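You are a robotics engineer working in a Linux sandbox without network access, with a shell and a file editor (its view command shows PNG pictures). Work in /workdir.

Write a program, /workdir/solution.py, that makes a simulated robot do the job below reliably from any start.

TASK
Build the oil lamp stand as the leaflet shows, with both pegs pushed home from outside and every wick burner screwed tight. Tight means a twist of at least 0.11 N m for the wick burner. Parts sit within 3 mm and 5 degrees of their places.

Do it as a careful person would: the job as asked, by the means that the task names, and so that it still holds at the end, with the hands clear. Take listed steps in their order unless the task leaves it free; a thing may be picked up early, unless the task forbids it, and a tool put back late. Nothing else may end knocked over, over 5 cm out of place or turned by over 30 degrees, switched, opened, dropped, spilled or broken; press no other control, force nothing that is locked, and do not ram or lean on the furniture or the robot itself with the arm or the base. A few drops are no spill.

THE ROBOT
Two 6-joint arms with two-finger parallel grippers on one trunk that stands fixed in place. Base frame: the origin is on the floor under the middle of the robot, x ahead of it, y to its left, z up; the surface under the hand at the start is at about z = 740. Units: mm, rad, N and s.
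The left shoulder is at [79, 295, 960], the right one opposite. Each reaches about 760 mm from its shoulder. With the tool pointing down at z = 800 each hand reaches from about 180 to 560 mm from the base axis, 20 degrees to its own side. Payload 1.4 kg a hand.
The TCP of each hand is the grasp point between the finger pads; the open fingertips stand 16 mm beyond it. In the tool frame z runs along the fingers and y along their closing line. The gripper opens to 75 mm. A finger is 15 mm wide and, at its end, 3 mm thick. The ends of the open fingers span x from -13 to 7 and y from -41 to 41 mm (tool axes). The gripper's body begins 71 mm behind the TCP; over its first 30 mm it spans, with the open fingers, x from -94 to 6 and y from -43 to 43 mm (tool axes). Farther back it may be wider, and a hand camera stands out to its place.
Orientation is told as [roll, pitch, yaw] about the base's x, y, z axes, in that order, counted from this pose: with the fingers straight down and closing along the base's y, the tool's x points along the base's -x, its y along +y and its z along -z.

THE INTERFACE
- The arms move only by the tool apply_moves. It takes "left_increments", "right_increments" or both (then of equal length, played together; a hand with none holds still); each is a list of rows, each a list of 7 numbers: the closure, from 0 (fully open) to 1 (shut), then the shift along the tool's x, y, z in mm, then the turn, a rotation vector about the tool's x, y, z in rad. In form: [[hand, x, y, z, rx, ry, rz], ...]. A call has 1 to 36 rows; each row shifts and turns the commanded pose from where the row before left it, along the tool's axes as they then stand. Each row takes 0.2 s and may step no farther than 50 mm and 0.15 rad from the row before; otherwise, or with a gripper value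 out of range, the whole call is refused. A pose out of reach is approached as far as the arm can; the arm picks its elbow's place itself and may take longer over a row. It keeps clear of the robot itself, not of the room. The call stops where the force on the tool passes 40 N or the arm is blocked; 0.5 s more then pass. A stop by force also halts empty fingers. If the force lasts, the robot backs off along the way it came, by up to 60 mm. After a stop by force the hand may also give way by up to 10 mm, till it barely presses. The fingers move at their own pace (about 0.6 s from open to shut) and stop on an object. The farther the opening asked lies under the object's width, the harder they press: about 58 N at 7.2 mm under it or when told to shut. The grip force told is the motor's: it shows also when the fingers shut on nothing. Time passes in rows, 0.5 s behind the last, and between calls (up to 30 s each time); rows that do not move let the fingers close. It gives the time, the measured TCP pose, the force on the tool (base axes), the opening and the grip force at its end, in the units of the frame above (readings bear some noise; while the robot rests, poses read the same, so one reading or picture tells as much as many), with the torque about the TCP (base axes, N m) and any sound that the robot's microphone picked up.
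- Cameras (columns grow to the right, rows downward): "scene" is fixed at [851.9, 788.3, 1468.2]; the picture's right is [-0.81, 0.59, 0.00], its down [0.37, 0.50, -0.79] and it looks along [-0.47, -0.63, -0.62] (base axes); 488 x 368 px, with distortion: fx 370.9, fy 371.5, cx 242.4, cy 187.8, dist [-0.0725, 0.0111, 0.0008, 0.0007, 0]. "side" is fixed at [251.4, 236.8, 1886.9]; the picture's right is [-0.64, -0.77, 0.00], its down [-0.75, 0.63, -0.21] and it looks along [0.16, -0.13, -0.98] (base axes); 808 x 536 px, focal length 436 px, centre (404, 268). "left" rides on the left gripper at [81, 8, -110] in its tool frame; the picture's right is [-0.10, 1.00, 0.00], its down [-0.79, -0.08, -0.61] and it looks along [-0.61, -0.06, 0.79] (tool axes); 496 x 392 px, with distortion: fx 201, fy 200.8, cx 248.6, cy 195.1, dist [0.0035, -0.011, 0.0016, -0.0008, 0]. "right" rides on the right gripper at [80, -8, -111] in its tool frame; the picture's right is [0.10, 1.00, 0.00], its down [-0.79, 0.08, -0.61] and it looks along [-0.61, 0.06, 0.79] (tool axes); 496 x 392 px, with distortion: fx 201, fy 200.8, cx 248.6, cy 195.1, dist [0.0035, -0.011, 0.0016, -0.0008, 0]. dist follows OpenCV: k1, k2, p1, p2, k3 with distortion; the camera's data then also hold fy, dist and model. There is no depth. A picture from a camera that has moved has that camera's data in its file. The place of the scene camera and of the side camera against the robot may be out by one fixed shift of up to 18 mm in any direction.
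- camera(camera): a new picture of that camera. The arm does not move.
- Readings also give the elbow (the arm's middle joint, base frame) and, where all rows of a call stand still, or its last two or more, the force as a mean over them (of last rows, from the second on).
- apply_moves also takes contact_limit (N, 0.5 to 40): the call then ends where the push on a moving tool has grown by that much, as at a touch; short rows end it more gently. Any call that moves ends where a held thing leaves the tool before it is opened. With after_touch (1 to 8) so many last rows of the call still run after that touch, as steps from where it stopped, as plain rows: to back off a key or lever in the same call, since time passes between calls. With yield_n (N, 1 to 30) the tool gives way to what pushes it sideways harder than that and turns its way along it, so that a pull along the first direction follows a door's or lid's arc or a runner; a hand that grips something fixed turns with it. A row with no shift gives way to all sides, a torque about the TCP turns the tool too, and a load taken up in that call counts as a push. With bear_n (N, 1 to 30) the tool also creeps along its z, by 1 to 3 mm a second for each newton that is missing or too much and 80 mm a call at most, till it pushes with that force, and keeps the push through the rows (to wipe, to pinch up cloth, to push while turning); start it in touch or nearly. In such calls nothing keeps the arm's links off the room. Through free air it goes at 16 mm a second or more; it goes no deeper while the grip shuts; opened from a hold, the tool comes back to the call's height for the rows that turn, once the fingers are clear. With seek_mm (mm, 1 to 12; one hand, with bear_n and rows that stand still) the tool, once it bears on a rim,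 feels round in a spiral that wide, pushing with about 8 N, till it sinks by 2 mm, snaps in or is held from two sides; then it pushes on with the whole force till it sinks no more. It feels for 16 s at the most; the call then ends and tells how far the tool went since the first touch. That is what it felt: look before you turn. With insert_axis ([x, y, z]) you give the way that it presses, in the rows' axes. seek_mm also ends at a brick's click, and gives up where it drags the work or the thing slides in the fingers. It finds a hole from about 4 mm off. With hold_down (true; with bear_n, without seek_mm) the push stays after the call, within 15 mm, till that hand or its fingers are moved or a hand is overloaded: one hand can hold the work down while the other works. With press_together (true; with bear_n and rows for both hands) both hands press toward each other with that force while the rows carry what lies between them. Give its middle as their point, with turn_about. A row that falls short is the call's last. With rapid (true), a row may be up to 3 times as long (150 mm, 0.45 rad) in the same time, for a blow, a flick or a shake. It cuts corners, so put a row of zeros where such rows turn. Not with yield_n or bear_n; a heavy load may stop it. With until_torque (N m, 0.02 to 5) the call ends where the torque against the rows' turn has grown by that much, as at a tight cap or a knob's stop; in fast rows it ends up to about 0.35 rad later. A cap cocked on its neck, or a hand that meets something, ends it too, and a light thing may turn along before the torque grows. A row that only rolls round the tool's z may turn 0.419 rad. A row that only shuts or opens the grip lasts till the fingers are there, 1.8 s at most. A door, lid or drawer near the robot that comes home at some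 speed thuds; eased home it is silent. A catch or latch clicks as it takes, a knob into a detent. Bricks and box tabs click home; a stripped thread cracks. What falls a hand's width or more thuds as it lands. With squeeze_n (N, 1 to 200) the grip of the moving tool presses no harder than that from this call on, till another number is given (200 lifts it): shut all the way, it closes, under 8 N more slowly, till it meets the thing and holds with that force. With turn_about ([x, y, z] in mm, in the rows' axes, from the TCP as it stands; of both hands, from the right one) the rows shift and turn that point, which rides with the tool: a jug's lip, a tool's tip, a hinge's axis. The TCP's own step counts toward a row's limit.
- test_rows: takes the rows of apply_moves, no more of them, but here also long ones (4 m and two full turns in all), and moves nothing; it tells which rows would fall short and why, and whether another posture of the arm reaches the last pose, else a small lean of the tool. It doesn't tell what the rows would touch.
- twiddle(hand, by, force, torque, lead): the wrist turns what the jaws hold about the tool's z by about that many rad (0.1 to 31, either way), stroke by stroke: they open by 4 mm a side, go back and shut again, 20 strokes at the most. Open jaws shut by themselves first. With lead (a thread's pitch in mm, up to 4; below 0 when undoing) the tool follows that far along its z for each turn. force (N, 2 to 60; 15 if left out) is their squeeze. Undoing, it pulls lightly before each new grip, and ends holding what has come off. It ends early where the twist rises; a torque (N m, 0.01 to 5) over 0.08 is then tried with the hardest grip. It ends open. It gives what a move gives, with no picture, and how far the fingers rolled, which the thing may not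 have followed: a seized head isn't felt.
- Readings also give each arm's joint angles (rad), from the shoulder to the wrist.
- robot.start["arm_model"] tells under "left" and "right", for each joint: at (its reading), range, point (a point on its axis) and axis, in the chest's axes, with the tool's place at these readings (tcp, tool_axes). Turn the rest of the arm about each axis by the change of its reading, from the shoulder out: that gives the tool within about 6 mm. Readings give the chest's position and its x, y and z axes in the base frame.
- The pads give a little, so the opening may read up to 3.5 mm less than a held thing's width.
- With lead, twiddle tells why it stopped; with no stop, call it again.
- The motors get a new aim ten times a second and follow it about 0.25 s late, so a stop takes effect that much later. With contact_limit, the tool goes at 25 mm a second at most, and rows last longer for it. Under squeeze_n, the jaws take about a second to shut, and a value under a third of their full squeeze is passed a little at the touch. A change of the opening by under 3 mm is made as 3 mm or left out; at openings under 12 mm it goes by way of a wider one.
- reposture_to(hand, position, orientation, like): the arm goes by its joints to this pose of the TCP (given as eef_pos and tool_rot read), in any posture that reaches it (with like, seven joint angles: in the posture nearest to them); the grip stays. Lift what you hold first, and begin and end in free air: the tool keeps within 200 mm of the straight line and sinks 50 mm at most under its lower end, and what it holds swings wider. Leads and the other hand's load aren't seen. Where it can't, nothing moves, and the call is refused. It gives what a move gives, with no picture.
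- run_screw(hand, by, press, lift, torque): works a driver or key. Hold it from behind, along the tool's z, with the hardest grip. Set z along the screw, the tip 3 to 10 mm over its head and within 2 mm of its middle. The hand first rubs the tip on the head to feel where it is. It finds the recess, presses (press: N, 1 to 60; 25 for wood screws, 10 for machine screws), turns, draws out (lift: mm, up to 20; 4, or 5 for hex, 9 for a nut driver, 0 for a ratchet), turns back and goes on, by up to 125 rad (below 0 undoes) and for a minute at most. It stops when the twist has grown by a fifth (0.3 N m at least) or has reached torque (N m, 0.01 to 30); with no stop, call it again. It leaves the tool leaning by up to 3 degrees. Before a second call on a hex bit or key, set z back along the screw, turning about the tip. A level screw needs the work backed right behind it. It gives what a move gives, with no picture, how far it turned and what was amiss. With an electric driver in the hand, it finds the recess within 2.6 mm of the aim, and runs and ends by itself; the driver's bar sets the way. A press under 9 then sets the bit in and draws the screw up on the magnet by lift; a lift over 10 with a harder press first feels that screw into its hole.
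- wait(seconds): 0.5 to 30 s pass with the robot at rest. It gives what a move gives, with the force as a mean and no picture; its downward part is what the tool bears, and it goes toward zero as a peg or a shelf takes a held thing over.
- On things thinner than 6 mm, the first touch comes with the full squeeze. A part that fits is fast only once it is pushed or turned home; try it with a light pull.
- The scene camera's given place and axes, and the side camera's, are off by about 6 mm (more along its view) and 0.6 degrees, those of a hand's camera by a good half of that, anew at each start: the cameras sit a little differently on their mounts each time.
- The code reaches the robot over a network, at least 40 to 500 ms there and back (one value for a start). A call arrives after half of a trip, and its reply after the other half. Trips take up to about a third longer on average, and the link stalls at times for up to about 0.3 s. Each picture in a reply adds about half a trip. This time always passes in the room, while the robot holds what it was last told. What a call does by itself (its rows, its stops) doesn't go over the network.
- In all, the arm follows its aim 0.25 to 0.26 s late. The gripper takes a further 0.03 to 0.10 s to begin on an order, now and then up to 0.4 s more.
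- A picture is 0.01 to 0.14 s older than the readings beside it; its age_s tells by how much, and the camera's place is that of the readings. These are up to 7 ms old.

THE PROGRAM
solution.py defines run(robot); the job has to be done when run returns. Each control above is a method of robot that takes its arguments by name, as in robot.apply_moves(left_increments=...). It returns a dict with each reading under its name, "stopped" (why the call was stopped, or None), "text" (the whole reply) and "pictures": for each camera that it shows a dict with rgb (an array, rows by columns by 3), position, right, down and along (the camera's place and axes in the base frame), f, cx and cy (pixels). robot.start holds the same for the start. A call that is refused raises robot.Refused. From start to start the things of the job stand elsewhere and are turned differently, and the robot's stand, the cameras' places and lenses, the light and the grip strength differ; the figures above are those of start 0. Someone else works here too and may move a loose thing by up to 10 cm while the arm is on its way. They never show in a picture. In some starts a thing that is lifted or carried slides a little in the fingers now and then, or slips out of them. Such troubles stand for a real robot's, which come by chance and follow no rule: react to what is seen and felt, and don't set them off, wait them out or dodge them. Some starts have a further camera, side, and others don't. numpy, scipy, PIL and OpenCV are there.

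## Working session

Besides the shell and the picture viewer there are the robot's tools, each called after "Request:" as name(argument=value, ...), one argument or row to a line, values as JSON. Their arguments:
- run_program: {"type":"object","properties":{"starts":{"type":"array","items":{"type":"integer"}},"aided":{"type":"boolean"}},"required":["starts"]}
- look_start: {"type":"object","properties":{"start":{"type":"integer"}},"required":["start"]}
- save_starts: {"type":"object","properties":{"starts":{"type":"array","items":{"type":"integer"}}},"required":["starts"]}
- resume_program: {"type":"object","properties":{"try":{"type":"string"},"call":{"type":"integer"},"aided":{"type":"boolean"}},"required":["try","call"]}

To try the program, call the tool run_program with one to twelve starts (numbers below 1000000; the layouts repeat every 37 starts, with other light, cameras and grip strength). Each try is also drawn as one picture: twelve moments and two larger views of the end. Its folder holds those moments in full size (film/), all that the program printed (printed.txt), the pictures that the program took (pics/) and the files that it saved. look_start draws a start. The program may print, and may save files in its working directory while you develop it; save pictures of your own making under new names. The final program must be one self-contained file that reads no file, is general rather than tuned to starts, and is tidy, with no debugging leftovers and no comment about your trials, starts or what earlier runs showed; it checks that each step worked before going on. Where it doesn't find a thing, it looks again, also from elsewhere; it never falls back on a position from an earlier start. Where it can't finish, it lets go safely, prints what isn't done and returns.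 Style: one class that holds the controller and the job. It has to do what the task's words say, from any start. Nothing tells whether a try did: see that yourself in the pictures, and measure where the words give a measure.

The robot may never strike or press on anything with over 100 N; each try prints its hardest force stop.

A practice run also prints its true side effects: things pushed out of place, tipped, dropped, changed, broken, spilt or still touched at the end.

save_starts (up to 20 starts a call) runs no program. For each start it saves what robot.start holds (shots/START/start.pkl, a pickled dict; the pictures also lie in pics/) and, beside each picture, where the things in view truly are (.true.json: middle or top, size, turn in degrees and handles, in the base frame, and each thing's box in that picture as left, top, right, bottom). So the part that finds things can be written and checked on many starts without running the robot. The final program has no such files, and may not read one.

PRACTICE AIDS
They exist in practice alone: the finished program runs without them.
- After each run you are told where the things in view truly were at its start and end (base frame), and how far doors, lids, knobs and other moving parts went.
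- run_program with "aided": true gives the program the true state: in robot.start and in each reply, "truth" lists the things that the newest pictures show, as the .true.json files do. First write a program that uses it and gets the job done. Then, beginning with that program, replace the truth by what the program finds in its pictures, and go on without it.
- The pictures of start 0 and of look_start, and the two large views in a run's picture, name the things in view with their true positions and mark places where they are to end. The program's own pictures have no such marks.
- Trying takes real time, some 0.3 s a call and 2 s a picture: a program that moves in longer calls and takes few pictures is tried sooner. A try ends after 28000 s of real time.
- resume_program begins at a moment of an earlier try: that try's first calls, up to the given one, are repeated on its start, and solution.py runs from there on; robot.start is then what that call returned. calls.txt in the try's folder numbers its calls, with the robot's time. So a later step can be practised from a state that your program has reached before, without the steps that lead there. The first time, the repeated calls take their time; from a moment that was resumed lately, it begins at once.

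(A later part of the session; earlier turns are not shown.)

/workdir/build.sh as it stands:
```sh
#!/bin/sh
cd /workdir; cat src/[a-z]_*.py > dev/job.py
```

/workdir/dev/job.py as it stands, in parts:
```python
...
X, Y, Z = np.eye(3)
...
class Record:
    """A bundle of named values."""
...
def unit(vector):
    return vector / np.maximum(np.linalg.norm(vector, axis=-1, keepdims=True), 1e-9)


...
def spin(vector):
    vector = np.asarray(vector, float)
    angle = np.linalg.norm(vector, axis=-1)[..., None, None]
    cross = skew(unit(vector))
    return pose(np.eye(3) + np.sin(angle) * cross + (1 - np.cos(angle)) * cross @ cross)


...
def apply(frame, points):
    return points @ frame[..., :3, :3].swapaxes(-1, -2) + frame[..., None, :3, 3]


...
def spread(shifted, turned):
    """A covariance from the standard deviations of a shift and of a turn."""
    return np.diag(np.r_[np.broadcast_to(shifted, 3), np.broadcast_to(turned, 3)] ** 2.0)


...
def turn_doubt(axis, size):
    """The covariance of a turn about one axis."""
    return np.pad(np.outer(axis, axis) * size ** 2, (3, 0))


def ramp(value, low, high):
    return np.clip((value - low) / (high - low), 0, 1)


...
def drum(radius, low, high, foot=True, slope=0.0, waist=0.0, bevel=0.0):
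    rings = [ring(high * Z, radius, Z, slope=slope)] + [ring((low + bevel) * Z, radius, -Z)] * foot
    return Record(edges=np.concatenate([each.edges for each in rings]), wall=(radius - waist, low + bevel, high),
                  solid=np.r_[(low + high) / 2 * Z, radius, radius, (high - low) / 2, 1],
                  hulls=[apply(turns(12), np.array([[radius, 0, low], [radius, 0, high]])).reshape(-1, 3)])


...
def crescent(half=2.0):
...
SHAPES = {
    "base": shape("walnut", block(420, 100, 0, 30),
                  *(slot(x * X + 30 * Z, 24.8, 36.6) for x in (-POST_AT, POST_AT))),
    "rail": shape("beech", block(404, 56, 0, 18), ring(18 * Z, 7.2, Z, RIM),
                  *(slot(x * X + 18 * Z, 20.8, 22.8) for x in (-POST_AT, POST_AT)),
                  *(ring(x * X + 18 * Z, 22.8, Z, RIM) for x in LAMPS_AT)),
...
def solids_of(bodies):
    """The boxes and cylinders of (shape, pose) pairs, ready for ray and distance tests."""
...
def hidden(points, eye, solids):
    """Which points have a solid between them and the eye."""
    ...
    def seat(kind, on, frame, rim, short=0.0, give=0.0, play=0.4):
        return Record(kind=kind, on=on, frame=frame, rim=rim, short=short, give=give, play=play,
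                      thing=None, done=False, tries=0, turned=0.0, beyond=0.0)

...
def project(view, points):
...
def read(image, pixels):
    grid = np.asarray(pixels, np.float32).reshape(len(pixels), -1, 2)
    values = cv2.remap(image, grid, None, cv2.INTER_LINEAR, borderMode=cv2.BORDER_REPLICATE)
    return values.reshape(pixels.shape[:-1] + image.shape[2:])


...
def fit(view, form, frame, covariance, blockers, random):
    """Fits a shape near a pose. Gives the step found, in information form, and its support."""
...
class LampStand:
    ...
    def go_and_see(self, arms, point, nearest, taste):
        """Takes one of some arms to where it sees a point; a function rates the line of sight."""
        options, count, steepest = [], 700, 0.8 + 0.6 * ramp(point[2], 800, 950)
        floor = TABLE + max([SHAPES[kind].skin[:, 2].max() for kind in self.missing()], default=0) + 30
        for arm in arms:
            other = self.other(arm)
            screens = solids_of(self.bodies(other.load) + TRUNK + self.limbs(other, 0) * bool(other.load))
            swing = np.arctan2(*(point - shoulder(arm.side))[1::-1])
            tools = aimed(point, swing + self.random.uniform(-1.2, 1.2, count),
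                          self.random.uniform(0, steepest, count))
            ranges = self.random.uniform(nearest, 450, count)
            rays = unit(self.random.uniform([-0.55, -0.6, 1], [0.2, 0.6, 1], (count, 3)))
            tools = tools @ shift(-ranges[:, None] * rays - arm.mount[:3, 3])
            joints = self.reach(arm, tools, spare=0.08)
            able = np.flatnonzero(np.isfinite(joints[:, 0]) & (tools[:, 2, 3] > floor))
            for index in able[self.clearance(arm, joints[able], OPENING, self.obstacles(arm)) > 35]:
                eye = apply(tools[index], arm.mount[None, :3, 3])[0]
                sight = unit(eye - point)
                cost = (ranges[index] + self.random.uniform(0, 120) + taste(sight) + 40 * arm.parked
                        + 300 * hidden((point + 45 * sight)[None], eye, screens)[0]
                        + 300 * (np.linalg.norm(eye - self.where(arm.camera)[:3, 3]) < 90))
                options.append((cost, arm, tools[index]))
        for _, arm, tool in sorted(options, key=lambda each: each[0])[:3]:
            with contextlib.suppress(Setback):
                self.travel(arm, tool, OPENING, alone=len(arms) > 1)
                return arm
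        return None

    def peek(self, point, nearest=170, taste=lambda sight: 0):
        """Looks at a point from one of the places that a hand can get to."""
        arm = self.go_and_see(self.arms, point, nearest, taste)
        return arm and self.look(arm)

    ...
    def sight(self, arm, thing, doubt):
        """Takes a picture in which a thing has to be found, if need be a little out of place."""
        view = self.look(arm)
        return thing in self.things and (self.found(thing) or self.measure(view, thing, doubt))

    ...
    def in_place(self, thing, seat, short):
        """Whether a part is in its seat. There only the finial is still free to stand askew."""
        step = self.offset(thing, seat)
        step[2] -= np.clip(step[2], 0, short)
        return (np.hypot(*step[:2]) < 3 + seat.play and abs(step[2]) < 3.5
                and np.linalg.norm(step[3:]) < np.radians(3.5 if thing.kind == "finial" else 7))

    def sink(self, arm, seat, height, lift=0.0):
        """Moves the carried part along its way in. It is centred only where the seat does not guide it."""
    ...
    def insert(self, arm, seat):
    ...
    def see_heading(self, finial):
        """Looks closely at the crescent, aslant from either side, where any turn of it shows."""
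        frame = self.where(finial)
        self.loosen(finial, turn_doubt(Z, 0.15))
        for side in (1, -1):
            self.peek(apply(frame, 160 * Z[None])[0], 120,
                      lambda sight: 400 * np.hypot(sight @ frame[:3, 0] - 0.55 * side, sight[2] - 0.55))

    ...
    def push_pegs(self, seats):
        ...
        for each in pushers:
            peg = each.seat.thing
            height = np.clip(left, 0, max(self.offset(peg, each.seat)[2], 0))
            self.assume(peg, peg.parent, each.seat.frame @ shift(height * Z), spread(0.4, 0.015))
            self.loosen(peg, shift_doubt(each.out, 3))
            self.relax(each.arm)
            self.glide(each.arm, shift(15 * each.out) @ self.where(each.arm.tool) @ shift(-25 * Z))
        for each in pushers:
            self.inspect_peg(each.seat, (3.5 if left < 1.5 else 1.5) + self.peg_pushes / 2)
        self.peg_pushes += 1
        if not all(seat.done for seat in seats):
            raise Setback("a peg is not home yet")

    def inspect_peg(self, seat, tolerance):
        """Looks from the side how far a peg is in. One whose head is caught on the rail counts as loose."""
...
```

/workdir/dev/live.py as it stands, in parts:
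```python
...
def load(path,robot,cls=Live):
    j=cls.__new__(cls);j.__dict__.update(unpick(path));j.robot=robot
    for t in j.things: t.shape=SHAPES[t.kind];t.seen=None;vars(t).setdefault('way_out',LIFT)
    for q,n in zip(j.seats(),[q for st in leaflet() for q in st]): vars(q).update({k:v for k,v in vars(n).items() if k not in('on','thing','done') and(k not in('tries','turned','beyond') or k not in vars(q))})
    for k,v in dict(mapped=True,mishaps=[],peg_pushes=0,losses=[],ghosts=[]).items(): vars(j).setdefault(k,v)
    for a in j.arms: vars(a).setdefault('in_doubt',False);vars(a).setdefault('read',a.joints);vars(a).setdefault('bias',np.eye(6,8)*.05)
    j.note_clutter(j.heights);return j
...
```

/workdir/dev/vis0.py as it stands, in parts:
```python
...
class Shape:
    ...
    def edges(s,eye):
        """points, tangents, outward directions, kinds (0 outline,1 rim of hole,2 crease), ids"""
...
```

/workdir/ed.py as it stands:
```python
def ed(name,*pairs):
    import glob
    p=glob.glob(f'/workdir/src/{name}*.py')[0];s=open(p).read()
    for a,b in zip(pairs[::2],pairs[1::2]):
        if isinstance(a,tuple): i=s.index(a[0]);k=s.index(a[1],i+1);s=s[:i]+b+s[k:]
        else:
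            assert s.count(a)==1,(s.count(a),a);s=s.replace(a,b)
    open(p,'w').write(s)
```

View /workdir/v/fh.png

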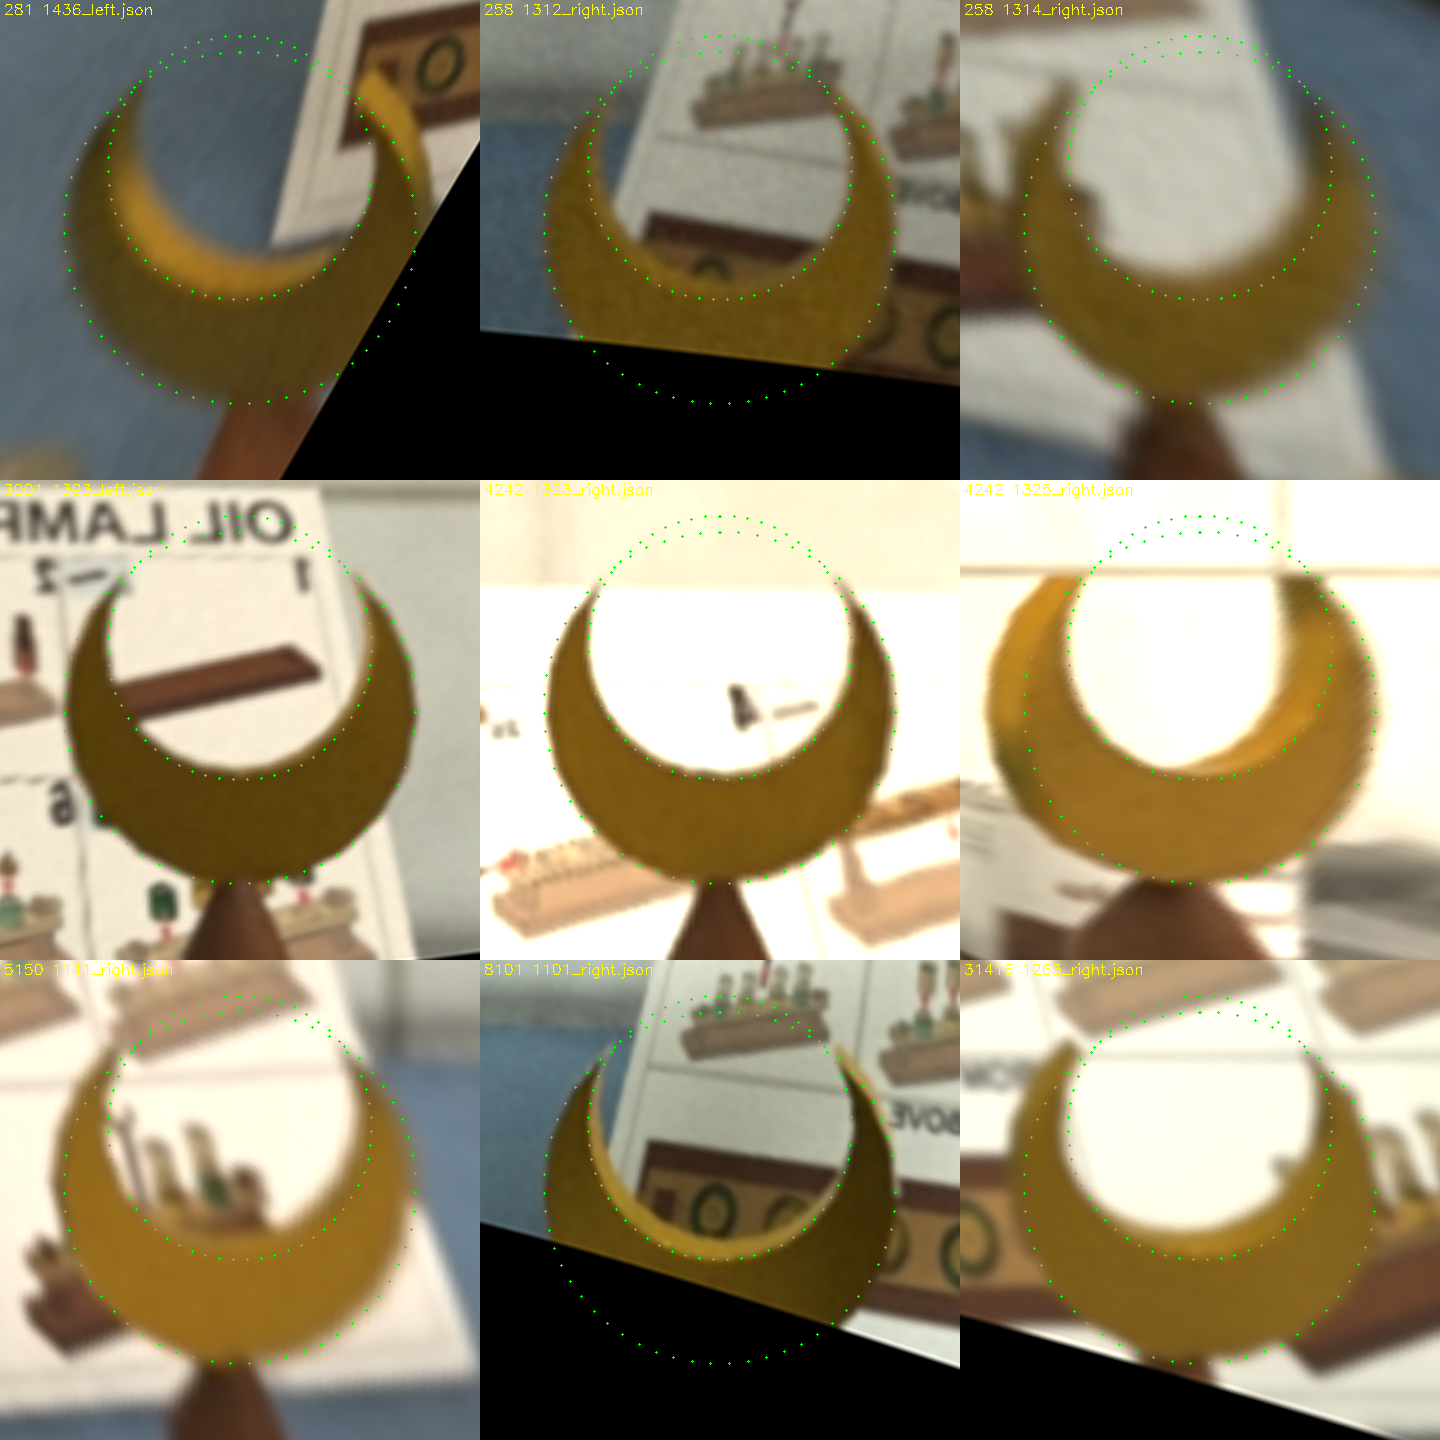

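```bash
cd /workdir && cp dev/job.py dev/job_038.py && cat > /tmp/e.py <<'EOF'
import sys; sys.path.insert(0, '/workdir')
from ed import ed
ed('a',
'def shape(colour, *pieces):\n', 'def shape(colour, *pieces, clear=False):\n    """A model made of pieces. One that is clear, like glass or fretwork, hides none of its own edges."""\n',
'return Record(colour=colour, edges=edges, solids=solids,', 'return Record(colour=colour, clear=clear, edges=edges, solids=solids,',
'drum(19, 0, 62.3, waist=1.3)),', 'drum(19, 0, 62.3, waist=1.3), clear=True),',
'drum(7, 0, 128), crescent()),', 'drum(7, 0, 128), crescent(), clear=True),')
ed('b', '    if form.colour != "glass":\n', '    if not form.clear:\n')
EOF
./py /tmp/e.py && ./build.sh && cat > dev/fh3.py <<'EOF'
import sys,pickle
sys.path.insert(0,'/workdir/dev')
from job import *
K=pickle.load(open('v/fh.pkl','rb'));rng=np.random.default_rng(0);E=[]
for st,n,v,f,bo,sc,t in K:
    v=Record(**v,maps={});c=apply(f,160*Z[None])[0];s=unit(v.frame[:3,3]-c)@f[:3,:3];u=project(v,c)
    if not(15<u[1]<200 and 10<u[0]<486) or v.covered[int(u[1]),int(u[0])]: continue
    o=[]
    for clear in(False,True):
        SHAPES['finial'].clear=clear;R=[]
        for d in(-4,0,4):
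            C=spread(1,0.006)+turn_doubt(Z,0.15);q=fit(v,SHAPES['finial'],f@spin(np.radians(d)*Z),C,solids_of([]),rng)
            R.append(np.degrees(q.step[5])+d)
        sd=np.degrees(np.sqrt(np.linalg.inv(q.information+np.linalg.inv(C))[5,5]))
        o.append(f'{np.round(R,1).tolist()} sup{q.support:.2f} n{q.count} sd{sd:.1f}')
    print(st,n[:-5],np.round(s,1).tolist(),f'd{np.linalg.norm(v.frame[:3,3]-c):.0f} v{u[1]:.0f}',' -> '.join(o))
EOF
./py dev/fh3.py; ls dev/*.py dev/*.sh | tr '\n' ' '; cat dev/w8.py | head -40
```

```text
281 1436_left [0.5, 0.5, 0.7] d147 v48 [0.3, 0.3, 0.3] sup0.81 n68 sd0.6 -> [0.3, 0.3, 0.4] sup0.69 n78 sd0.6
258 1312_right [0.3, 0.8, 0.5] d159 v29 [-0.6, -0.4, -0.4] sup0.83 n46 sd1.2 -> [-0.7, -0.6, -0.5] sup0.72 n55 sd1.2
258 1314_right [-0.6, 0.6, 0.5] d211 v105 [-0.6, -0.5, -0.3] sup0.84 n123 sd1.3 -> [-0.7, -0.6, -0.5] sup0.81 n134 sd1.2
3001 1393_left [-0.2, 1.0, 0.2] d155 v68 [0.5, 0.8, 1.0] sup0.65 n72 sd1.9 -> [-0.0, 0.5, 0.7] sup0.66 n84 sd1.9
4242 1323_right [-0.1, 1.0, 0.1] d200 v176 [-1.5, -0.0, 0.9] sup0.85 n174 sd5.2 -> [-1.1, 0.0, 1.3] sup0.84 n176 sd5.1
5150 1141_right [-0.5, 0.7, 0.5] d192 v100 [-0.8, -0.6, -0.5] sup0.81 n127 sd1.4 -> [-1.4, -1.3, -1.1] sup0.78 n139 sd1.3
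6007 1124_right [-0.8, 0.2, 0.5] d156 v199 [-1.8, -1.7, -1.6] sup0.67 n130 sd0.8 -> [-1.9, -1.8, -1.8] sup0.70 n149 sd0.7
7013 1192_left [0.9, -0.1, 0.4] d189 v45 [-3.0, -2.9, -2.9] sup0.80 n48 sd0.7 -> [-2.9, -2.9, -2.9] sup0.77 n55 sd0.8
8101 1101_right [0.2, 0.8, 0.6] d138 v25 [1.7, 1.8, 1.9] sup0.85 n39 sd1.1 -> [1.7, 1.8, 1.9] sup0.74 n46 sd1.1
8101 1103_right [-0.7, 0.2, 0.7] d131 v77 [-1.5, -1.5, -1.5] sup0.79 n91 sd0.4 -> [-1.5, -1.5, -1.4] sup0.66 n118 sd0.4
9000 1117_left [0.6, 0.3, 0.8] d127 v34 [1.1, 1.0, 1.2] sup0.58 n47 sd0.5 -> [1.0, 2.4, 2.4] sup0.61 n53 sd0.5
9000 1119_left [-0.4, 0.8, 0.4] d147 v24 [3.5, 4.6, 3.8] sup0.78 n42 sd1.3 -> [1.7, 1.8, 1.9] sup0.62 n57 sd1.2
31416 1263_right [-0.5, 0.6, 0.6] d179 v37 [0.9, 0.9, 1.0] sup0.72 n60 sd1.0 -> [0.6, 0.6, 0.7] sup0.60 n72 sd1.0
dev/ab.py dev/ba.py dev/cal.py dev/cal2.py dev/col.py dev/col2.py dev/dbg.py dev/dry.py dev/dry.sh dev/f1.py dev/feas.py dev/fh.py dev/fh2.py dev/fh3.py dev/fit1.py dev/g1.py dev/g2.py dev/g3.py dev/j1.py dev/job.py dev/job030.py dev/job_038.py dev/k1.py dev/k2.py dev/k3.py dev/k4.py dev/kin.py dev/kp.py dev/live.py dev/mk.py dev/pics.py dev/pk.py dev/q1.py dev/q2.py dev/q3.py dev/q4.py dev/q5.py dev/q6.py dev/rp.py dev/s1.py dev/s10.py dev/s11.py dev/s12.py dev/s13.py dev/s14.py dev/s2.py dev/s2.sh dev/s3.py dev/s4.py dev/s5.py dev/s6.py dev/s7.py dev/s8.py dev/s8.sh dev/s9.py dev/show.py dev/solution_dev.py dev/solution_instrumented_036.py dev/stat.py dev/t.py dev/t1.py dev/t2.py dev/t3.py dev/t4.py dev/t5.py dev/t_28.py dev/t_l.py dev/t_rev.py dev/t_s2.py dev/t_sl.py dev/tri.py dev/tw.py dev/vis0.py dev/w1.py dev/w10.py dev/w2.py dev/w3.py dev/w4.py dev/w5.py dev/w6.py dev/w7.py dev/w8.py dev/w9.py dev/x.py dev/x1.py dev/y.py dev/y2.py dev/y3.py dev/y4.py dev/y5.py dev/z1.py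 dev/z2.py dev/z3.py dev/z4.py dev/z5.py dev/z6.py from rp import *
def rebuild(run,ck):
    d=glob.glob(f'/workdir/runs/{run}*')[0];os.makedirs('/tmp/rp_start170',exist_ok=True);os.chdir('/tmp/rp_start170');os.system('rm -rf ev.txt o')
    R=Replay(run,ck,9999);return load(glob.glob(f'{d}/ck_{ck}_*')[0],R),R
def shot(j,R,n):
    i=n-1
    while R.reply(i)[0]=='camera': i-=1
    j.take(R.reply(i)[2]);name,k,o=R.reply(n);a=j.arms[k['camera']=='right'];R.n=n;j.n0=0;return a,o['pictures'][a.name]
if __name__=='__main__':
  print(sorted(int(p.split('ck_')[1].split('_')[0]) for p in glob.glob('runs/035_start170/ck_*')))
  # a badly seated burner, seen with doubt about its tilt
  j,R=rebuild('035_start170',957);seat=[q for q in j.steps[5] if not q.thing and j.seat_pose(q)[1,3]>100][0];b=[t for t in j.loose('burner') if t.parent][0]
  st=j.state()
  for n in(946,948,951,953,959,961):
    j.restore(st);j.loosen(b,ASKEW/2);a,p=shot(j,R,n);j.look(a,p);print(n,b.seen and (b.seen.good,round(b.seen.support,2)),j.O(b,seat))
  j.restore(st)
  for n in(948,951,953,959,961):
    if n<955: j.loosen(b,ASKEW/2)
    a,p=shot(j,R,n);j.look(a,p);print('seq',n,b.seen and (b.seen.good,round(b.seen.support,2)),j.O(b,seat))
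  j.restore(st);j.lose(b)
  for n in(966,968,970,972,974,976,978,980,983,985,987):
    a,p=shot(j,R,n);j.look(a,p);print('ghost',n,[(t.trusted,t.seen and round(t.seen.support,2),j.O(t,seat)) for t in j.things if t.kind=='burner' and t.parent and not t.seat])
  j,R=rebuild('035_start170',1172);j.ghosts=[Record(kind='burner',frame=j.seat_pose(j.steps[5][[q.thing is None for q in j.steps[5]].index(True)],6),parent=j.steps[4][0].thing)]
  for n in(1147,1149,1155,1157,1161,1163,1165,1172,1177,1179,1187,1195,1200):
    a,p=shot(j,R,n);j.look(a,p);print('gone',n,j.missing(),[t.misses for t in j.stand()])
  os.system('grep -v " look" ev.txt')
```

```bash
cd /workdir && cat > /tmp/e.py <<'EOF'
import sys; sys.path.insert(0, '/workdir')
from ed import ed
ed('a',
'def shape(colour, *pieces, clear=False):\n    """A model made of pieces. One that is clear, like glass or fretwork, hides none of its own edges."""\n', 'def shape(colour, *pieces):\n',
'return Record(colour=colour, clear=clear, edges=edges, solids=solids,', 'return Record(colour=colour, edges=edges, solids=solids,',
'drum(19, 0, 62.3, waist=1.3), clear=True),', 'drum(19, 0, 62.3, waist=1.3)),',
'drum(7, 0, 128), crescent(), clear=True),', 'drum(7, 0, 128), crescent()),')
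ed('b', '    if not form.clear:\n', '    if form.colour != "glass":\n')
EOF
./py /tmp/e.py && ./build.sh && cmp dev/job.py dev/job_038.py && echo reverted; grep -ln "def go_and_see\|def see_heading\|def in_place\|def push_pegs" src/*; cat > /tmp/e.py <<'EOF'
import sys, glob; sys.path.insert(0, '/workdir')
def sub(old, new):
    hits = [f for f in glob.glob('/workdir/src/[a-z]_*.py') if old in open(f).read()]
    assert len(hits) == 1 and open(hits[0]).read().count(old) == 1, old
    text = open(hits[0]).read(); open(hits[0], 'w').write(text.replace(old, new))
sub('''[-0.55, -0.6, 1], [0.2, 0.6, 1], (count, 3)))
''', '''[-0.55, -0.6, 1], [0.1, 0.6, 1], (count, 3)))
            margins = ranges * (0.1 - rays[:, 0])  # between the point and the picture's edge
''')
sub('''                        + 300 * hidden((point + 45 * sight)[None], eye, screens)[0]
''', '''                        + 400 * ramp(margins[index], 35, 5)
                        + 300 * hidden((point + 45 * sight)[None], eye, screens)[0]
''')
sub('''        for side in (1, -1):
            self.peek(apply(frame, 160''', '''        for side in (1, -1, 1, -1):
            self.peek(apply(frame, 160''')
sub('''400 * np.hypot(sight @ frame[:3, 0] - 0.55 * side, sight[2] - 0.55))''',
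    '''500 * np.hypot(sight @ frame[:3, 0] - 0.6 * side, sight[2] / 2 - 0.2))''')
sub('''        step[2] -= np.clip(step[2], 0, short)
        return (np.hypot(*step[:2]) < 3 + seat.play and abs(step[2]) < 3.5
                and np.linalg.norm(step[3:]) < np.radians(3.5 if thing.kind == "finial" else 7))
''', '''        step[2] -= np.clip(step[2], 0, short)
        degrees = min(1.8 + seat.tries / 2, 4) if thing.kind == "finial" else 7
        return (np.hypot(*step[:2]) < 3 + seat.play and abs(step[2]) < 3.5
                and np.linalg.norm(step[3:]) < np.radians(degrees))
''')
sub('''self.inspect_peg(each.seat, (3.5 if left < 1.5 else 1.5) + self.peg_pushes / 2)''',
    '''self.inspect_peg(each.seat, 1.5 + self.peg_pushes / 2)''')
EOF
./py /tmp/e.py && ./build.sh && diff dev/job_038.py dev/job.py; awk 'length>120' dev/job.py; cat dev/dry.py
```

```text
reverted
src/e_grip.py
src/f_job.py
1564c1564,1565
<             rays = unit(self.random.uniform([-0.55, -0.6, 1], [0.2, 0.6, 1], (count, 3)))
---
>             rays = unit(self.random.uniform([-0.55, -0.6, 1], [0.1, 0.6, 1], (count, 3)))
>             margins = ranges * (0.1 - rays[:, 0])  # between the point and the picture's edge
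1571a1573
>                         + 400 * ramp(margins[index], 35, 5)
1928a1931
>         degrees = min(1.8 + seat.tries / 2, 4) if thing.kind == "finial" else 7
1930c1933
<                 and np.linalg.norm(step[3:]) < np.radians(3.5 if thing.kind == "finial" else 7))
---
>                 and np.linalg.norm(step[3:]) < np.radians(degrees))
2059c2062
<         for side in (1, -1):
---
>         for side in (1, -1, 1, -1):
2061c2064
<                       lambda sight: 400 * np.hypot(sight @ frame[:3, 0] - 0.55 * side, sight[2] - 0.55))
---
>                       lambda sight: 500 * np.hypot(sight @ frame[:3, 0] - 0.6 * side, sight[2] / 2 - 0.2))
2242c2245
<             self.inspect_peg(each.seat, (3.5 if left < 1.5 else 1.5) + self.peg_pushes / 2)
---
>             self.inspect_peg(each.seat, 1.5 + self.peg_pushes / 2)
from dbg import *
import os,traceback
class Refused(Exception): pass
class Dry(LampStand):
    def init(s,L):
        s.reading=dict(s.reading);s.out=[];s.worst=[];s.L=L;s.gaps={a.name:75. for a in s.arms};s.npic=0;s.nmove=0
        for a in s.arms: a.lead=a.lead*0
    def survey(s): s.mapped=True
    def calibrate_camera(s,v): pass
    def view(s,a,p): pass
    def gap(s,a): return s.gaps[a.name]
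    def relax(s,a): a.aim=a.joints
    def look(s,a,picture=None):
        s.npic+=1
        for t in s.things: t.seen=Record(good=True,share=1,count=50,colour=1,support=1)
    def hunt(s): return []
    def with_lead(s,a,path): return np.array(path)
    def send(s,aims,**o):
        s.nmove+=1
        for a,p in aims: a.aim=a.joints=np.array(p[-1])
        return None
    def check_load(s,a): s.look(a)
    def follow(s,ways,pace,learn=True):
        for a,w in ways:
            if a.closure!=getattr(a,'c0',0): s.gaps[a.name]=75*(1-a.closure);a.c0=a.closure
        s.nmove+=1;who=[f.name for f in traceback.extract_stack()[:-1] if f.filename.endswith('job.py') and f.name not in('build','advance','carry_out')]
        for a,w in ways:
            P=np.concatenate([np.linspace(p,q,int(np.linalg.norm((p-q)*SWEEP)/6)+2) for p,q in zip(w,w[1:])])
            skip=[a.load]+[t for t in s.things if t is getattr(s,'gripped',None) or ('push_pegs' in who and t.kind=='peg')]
            o=s.other(a);c,r=s.balls(o,o.joints,s.gap(o));C,R=s.balls(a,P[::3] if len(ways)==1 else P[:1],s.gap(a))
            arms=(np.linalg.norm(C[:,R>10][:,:,None]-c[r>10],axis=-1)-R[R>10][:,None]-r[r>10]).min()
            room=s.clearance(a,P,s.gap(a),solids_of(s.bodies(*skip)+TRUNK)).min()
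            if room<0.5 or arms<10: s.worst.append(f'{">".join(who)}:{getattr(s,"now","")} {room:.1f}/{arms:.0f}')
        for a,w in ways: a.aim=a.joints=np.array(w[-1])
    def fingers(s,arms,gap,**o):
        for a in arms: s.gaps[a.name]=gap if gap else 30.;s.reading[a.name+'_finger_force']=0;a.closure=a.c0=1-gap/75+1e-6
        if gap: s.gripped=None
    def travel(s,a,tool,gap=None,alone=True):
        super().travel(a,tool,gap,alone)
    def shut_on(s,arms,t,widths):
        s.gripped=t
        for a,w in zip(arms,widths): s.gaps[a.name]=w;a.closure=a.c0=1.00001
    def press(s,p): pass
    def sink(s,a,seat,h,lift=0): super().sink(a,seat,max(h,seat.short))
    def glide(s,a,tool,pace=12.,learn=True):
        if a.load and sys._getframe(1).f_code.co_name=='set_down': tool=shift(2*Z)@tool
        super().glide(a,tool,pace,learn)
    def move_rail(s,rail,*fr,pace=12.):
        if pace==8 and (inverse(s.seat_pose(s.steps[2][0]))@fr[0])[2,3]<0: fr=[shift(3*Z)@fr[0]]
        super().move_rail(rail,*fr,pace=pace)
    def stroke(s,a,tools,force,point):
        s.gripped=[t for t in s.things if t.kind=='burner' and np.linalg.norm(s.where(t)[:3,3]-point)<1][0]
        s.follow([(a,s.through(a,tools))],10);s.strokes+=1;return .25
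    def witness(s,a): a.in_doubt=False
    def screw(s,seat):
        s.strokes=0;s.now='screw';super().screw(seat);s.out.append(f's{s.strokes}')
    def push_pegs(s,seats):
        s.now='push'
        for q in seats: q.thing.frame=q.frame@shift(12*Z)
        p=s.press
        def press(x):
            for a,f,_ in x:
                q=max(seats,key=lambda q:s.seat_pose(q)[1,3]*a.side);h=s.offset(q.thing,q)[2];q.thing.frame=q.frame;s.glide(a,shift(unit(f)*h)@s.where(a.tool))
        s.press=press
        try: super().push_pegs(seats)
        finally: del s.press
    def carry_out(s,m):
        s.now=m.thing.kind;g=(s.where(m.thing)@m.turn@m.grip)
        s.out.append(f'{m.thing.kind[:2]}{m.arm.name[0].upper()}{"" if m.end.seat else "*"}');super().carry_out(m)
    def fit_rail(s,*a): s.now='rail';super().fit_rail(*a)
def make(r):
    j=Dry(Record(start=pickle.load(open(f'/workdir/shots/{r%37}/start.pkl','rb')),Refused=Refused));j.init(r)
    p=f'/workdir/v/lay{r%37}.pkl'
    if os.path.exists(p): j.table_top,h,T=pickle.load(open(p,'rb'))
    else:
        T=truth_of(r);B=T[0][1];G=CELLS[:,:,0];h=288.*((G[...,0]>B[0,3]+225+50*(r%37==35))&(abs(G[...,1]-B[1,3]+20)<210))
        j.table_top=ndimage.distance_transform_edt(np.pad((G[...,0]>{394:140}.get(0,B[0,3]-290))&(abs(G[...,1])<600),1))[1:-1,1:-1]*CELL
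        if r%37==22: T=[(k,f) if k!='finial' else [q for q in pickle.load(open('/workdir/v/map59.pkl','rb'))[2] if q[0]=='finial'][0] for k,f in T]
        while sum(k=='burner' for k,f in T)<4:
            S=solids_of([(SHAPES[k],f) for k,f in T]);P=np.array([[x,y,750.] for x in range(300,460,20) for y in(-420,-380,-340,340,420,380)]);T.append(('burner',shift(P[distance(P,S).argmax()]-10*Z)))
    for k,f in T: j.new_thing(k,f,spread(.1,.001)).trusted=True
    j.note_clutter(h)
    for a in j.arms: a.joints=a.aim=j.reach(a,aimed([300,390*a.side,972],.1*a.side,.1))
    return j
if __name__=='__main__':
  import io,collections
  for r in eval(sys.argv[1]):
    j=make(r);t0=time.time();b=io.StringIO()
    try:
        with contextlib.redirect_stdout(b): j.build();j.finish()
    except Exception: traceback.print_exc()
    c=collections.Counter(b.getvalue().strip().split('\n'));W={}
    for w in j.worst: k,v=w.rsplit(' ',1);W[k]=min(W.get(k,v),v,key=lambda v:float(v.split('/')[0]))
    print(r,f'{time.time()-t0:.0f}s p{j.npic} m{j.nmove}',' '.join(j.out),'|',[(k[:70],n) for k,n in c.items() if 'built' not in k] or 'ok',W or '',flush=True)
```

```bash
cd /workdir && ls && diff dev/job_038.py dev/job.py; cmp solution.py dev/job_038.py && echo same
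```

```text
__pycache__
build.sh
crop.sh
dev
ed.py
kin0.py
m.sh
mont.py
pics
py
runs
shots
solution.py
src
st.py
start0
v
1564c1564,1565
<             rays = unit(self.random.uniform([-0.55, -0.6, 1], [0.2, 0.6, 1], (count, 3)))
---
>             rays = unit(self.random.uniform([-0.55, -0.6, 1], [0.1, 0.6, 1], (count, 3)))
>             margins = ranges * (0.1 - rays[:, 0])  # between the point and the picture's edge
1571a1573
>                         + 400 * ramp(margins[index], 35, 5)
1928a1931
>         degrees = min(1.8 + seat.tries / 2, 4) if thing.kind == "finial" else 7
1930c1933
<                 and np.linalg.norm(step[3:]) < np.radians(3.5 if thing.kind == "finial" else 7))
---
>                 and np.linalg.norm(step[3:]) < np.radians(degrees))
2059c2062
<         for side in (1, -1):
---
>         for side in (1, -1, 1, -1):
2061c2064
<                       lambda sight: 400 * np.hypot(sight @ frame[:3, 0] - 0.55 * side, sight[2] - 0.55))
---
>                       lambda sight: 500 * np.hypot(sight @ frame[:3, 0] - 0.6 * side, sight[2] / 2 - 0.2))
2242c2245
<             self.inspect_peg(each.seat, (3.5 if left < 1.5 else 1.5) + self.peg_pushes / 2)
---
>             self.inspect_peg(each.seat, 1.5 + self.peg_pushes / 2)
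same
```

```bash
cd /workdir; cat dev/dry.py | head -80
```

```text
from dbg import *
import os,traceback
class Refused(Exception): pass
class Dry(LampStand):
    def init(s,L):
        s.reading=dict(s.reading);s.out=[];s.worst=[];s.L=L;s.gaps={a.name:75. for a in s.arms};s.npic=0;s.nmove=0
        for a in s.arms: a.lead=a.lead*0
    def survey(s): s.mapped=True
    def calibrate_camera(s,v): pass
    def view(s,a,p): pass
    def gap(s,a): return s.gaps[a.name]
    def relax(s,a): a.aim=a.joints
    def look(s,a,picture=None):
        s.npic+=1
        for t in s.things: t.seen=Record(good=True,share=1,count=50,colour=1,support=1)
    def hunt(s): return []
    def with_lead(s,a,path): return np.array(path)
    def send(s,aims,**o):
        s.nmove+=1
        for a,p in aims: a.aim=a.joints=np.array(p[-1])
        return None
    def check_load(s,a): s.look(a)
    def follow(s,ways,pace,learn=True):
        for a,w in ways:
            if a.closure!=getattr(a,'c0',0): s.gaps[a.name]=75*(1-a.closure);a.c0=a.closure
        s.nmove+=1;who=[f.name for f in traceback.extract_stack()[:-1] if f.filename.endswith('job.py') and f.name not in('build','advance','carry_out')]
        for a,w in ways:
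            P=np.concatenate([np.linspace(p,q,int(np.linalg.norm((p-q)*SWEEP)/6)+2) for p,q in zip(w,w[1:])])
            skip=[a.load]+[t for t in s.things if t is getattr(s,'gripped',None) or ('push_pegs' in who and t.kind=='peg')]
            o=s.other(a);c,r=s.balls(o,o.joints,s.gap(o));C,R=s.balls(a,P[::3] if len(ways)==1 else P[:1],s.gap(a))
            arms=(np.linalg.norm(C[:,R>10][:,:,None]-c[r>10],axis=-1)-R[R>10][:,None]-r[r>10]).min()
            room=s.clearance(a,P,s.gap(a),solids_of(s.bodies(*skip)+TRUNK)).min()
            if room<0.5 or arms<10: s.worst.append(f'{">".join(who)}:{getattr(s,"now","")} {room:.1f}/{arms:.0f}')
        for a,w in ways: a.aim=a.joints=np.array(w[-1])
    def fingers(s,arms,gap,**o):
        for a in arms: s.gaps[a.name]=gap if gap else 30.;s.reading[a.name+'_finger_force']=0;a.closure=a.c0=1-gap/75+1e-6
        if gap: s.gripped=None
    def travel(s,a,tool,gap=None,alone=True):
        super().travel(a,tool,gap,alone)
    def shut_on(s,arms,t,widths):
        s.gripped=t
        for a,w in zip(arms,widths): s.gaps[a.name]=w;a.closure=a.c0=1.00001
    def press(s,p): pass
    def sink(s,a,seat,h,lift=0): super().sink(a,seat,max(h,seat.short))
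    def glide(s,a,tool,pace=12.,learn=True):
        if a.load and sys._getframe(1).f_code.co_name=='set_down': tool=shift(2*Z)@tool
        super().glide(a,tool,pace,learn)
    def move_rail(s,rail,*fr,pace=12.):
        if pace==8 and (inverse(s.seat_pose(s.steps[2][0]))@fr[0])[2,3]<0: fr=[shift(3*Z)@fr[0]]
        super().move_rail(rail,*fr,pace=pace)
    def stroke(s,a,tools,force,point):
        s.gripped=[t for t in s.things if t.kind=='burner' and np.linalg.norm(s.where(t)[:3,3]-point)<1][0]
        s.follow([(a,s.through(a,tools))],10);s.strokes+=1;return .25
    def witness(s,a): a.in_doubt=False
    def screw(s,seat):
        s.strokes=0;s.now='screw';super().screw(seat);s.out.append(f's{s.strokes}')
    def push_pegs(s,seats):
        s.now='push'
        for q in seats: q.thing.frame=q.frame@shift(12*Z)
        p=s.press
        def press(x):
            for a,f,_ in x:
                q=max(seats,key=lambda q:s.seat_pose(q)[1,3]*a.side);h=s.offset(q.thing,q)[2];q.thing.frame=q.frame;s.glide(a,shift(unit(f)*h)@s.where(a.tool))
        s.press=press
        try: super().push_pegs(seats)
        finally: del s.press
    def carry_out(s,m):
        s.now=m.thing.kind;g=(s.where(m.thing)@m.turn@m.grip)
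        s.out.append(f'{m.thing.kind[:2]}{m.arm.name[0].upper()}{"" if m.end.seat else "*"}');super().carry_out(m)
    def fit_rail(s,*a): s.now='rail';super().fit_rail(*a)
def make(r):
    j=Dry(Record(start=pickle.load(open(f'/workdir/shots/{r%37}/start.pkl','rb')),Refused=Refused));j.init(r)
    p=f'/workdir/v/lay{r%37}.pkl'
    if os.path.exists(p): j.table_top,h,T=pickle.load(open(p,'rb'))
    else:
        T=truth_of(r);B=T[0][1];G=CELLS[:,:,0];h=288.*((G[...,0]>B[0,3]+225+50*(r%37==35))&(abs(G[...,1]-B[1,3]+20)<210))
        j.table_top=ndimage.distance_transform_edt(np.pad((G[...,0]>{394:140}.get(0,B[0,3]-290))&(abs(G[...,1])<600),1))[1:-1,1:-1]*CELL
        if r%37==22: T=[(k,f) if k!='finial' else [q for q in pickle.load(open('/workdir/v/map59.pkl','rb'))[2] if q[0]=='finial'][0] for k,f in T]
        while sum(k=='burner' for k,f in T)<4:
            S=solids_of([(SHAPES[k],f) for k,f in T]);P=np.array([[x,y,750.] for x in range(300,460,20) for y in(-420,-380,-340,340,420,380)]);T.append(('burner',shift(P[distance(P,S).argmax()]-10*Z)))
```

```bash
cd /workdir && time ./py dev/dry.py "[26,36,22,7]" 2>&1 | tail -30
```

```text
26 55s p264 m361 yeR* poL fiR* poR peL peR* peR yeL yeR grR grL buL s11 buR s11 buL s12 buR s12 chL chL chR chR fiR | ok {'fit_rail>approach>settle>glide:rail': '-8.2/105', 'fit_rail>let_rail_go>back_off>glide:rail': '-8.1/126'}
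36 33s p245 m328 grR* poR poL peR peL grR grL yeL yeR buR s10 buR s10 buL s11 buR s11 chR chL chL chR fiR | ok 
22 39s p243 m326 poL poL peL peR* peR yeL grL grR yeR buL s10 buR s10 buL s10 buR s10 chR chR chL chL fiR | ok 
7 38s p234 m312 poL poL peR peL grR yeL grL yeL buL s10 buL s10 buR s11 buR s10 chL chL chL chR fiR | ok 
real	2m48.067s
user	2m46.866s
sys	0m0.225s
```

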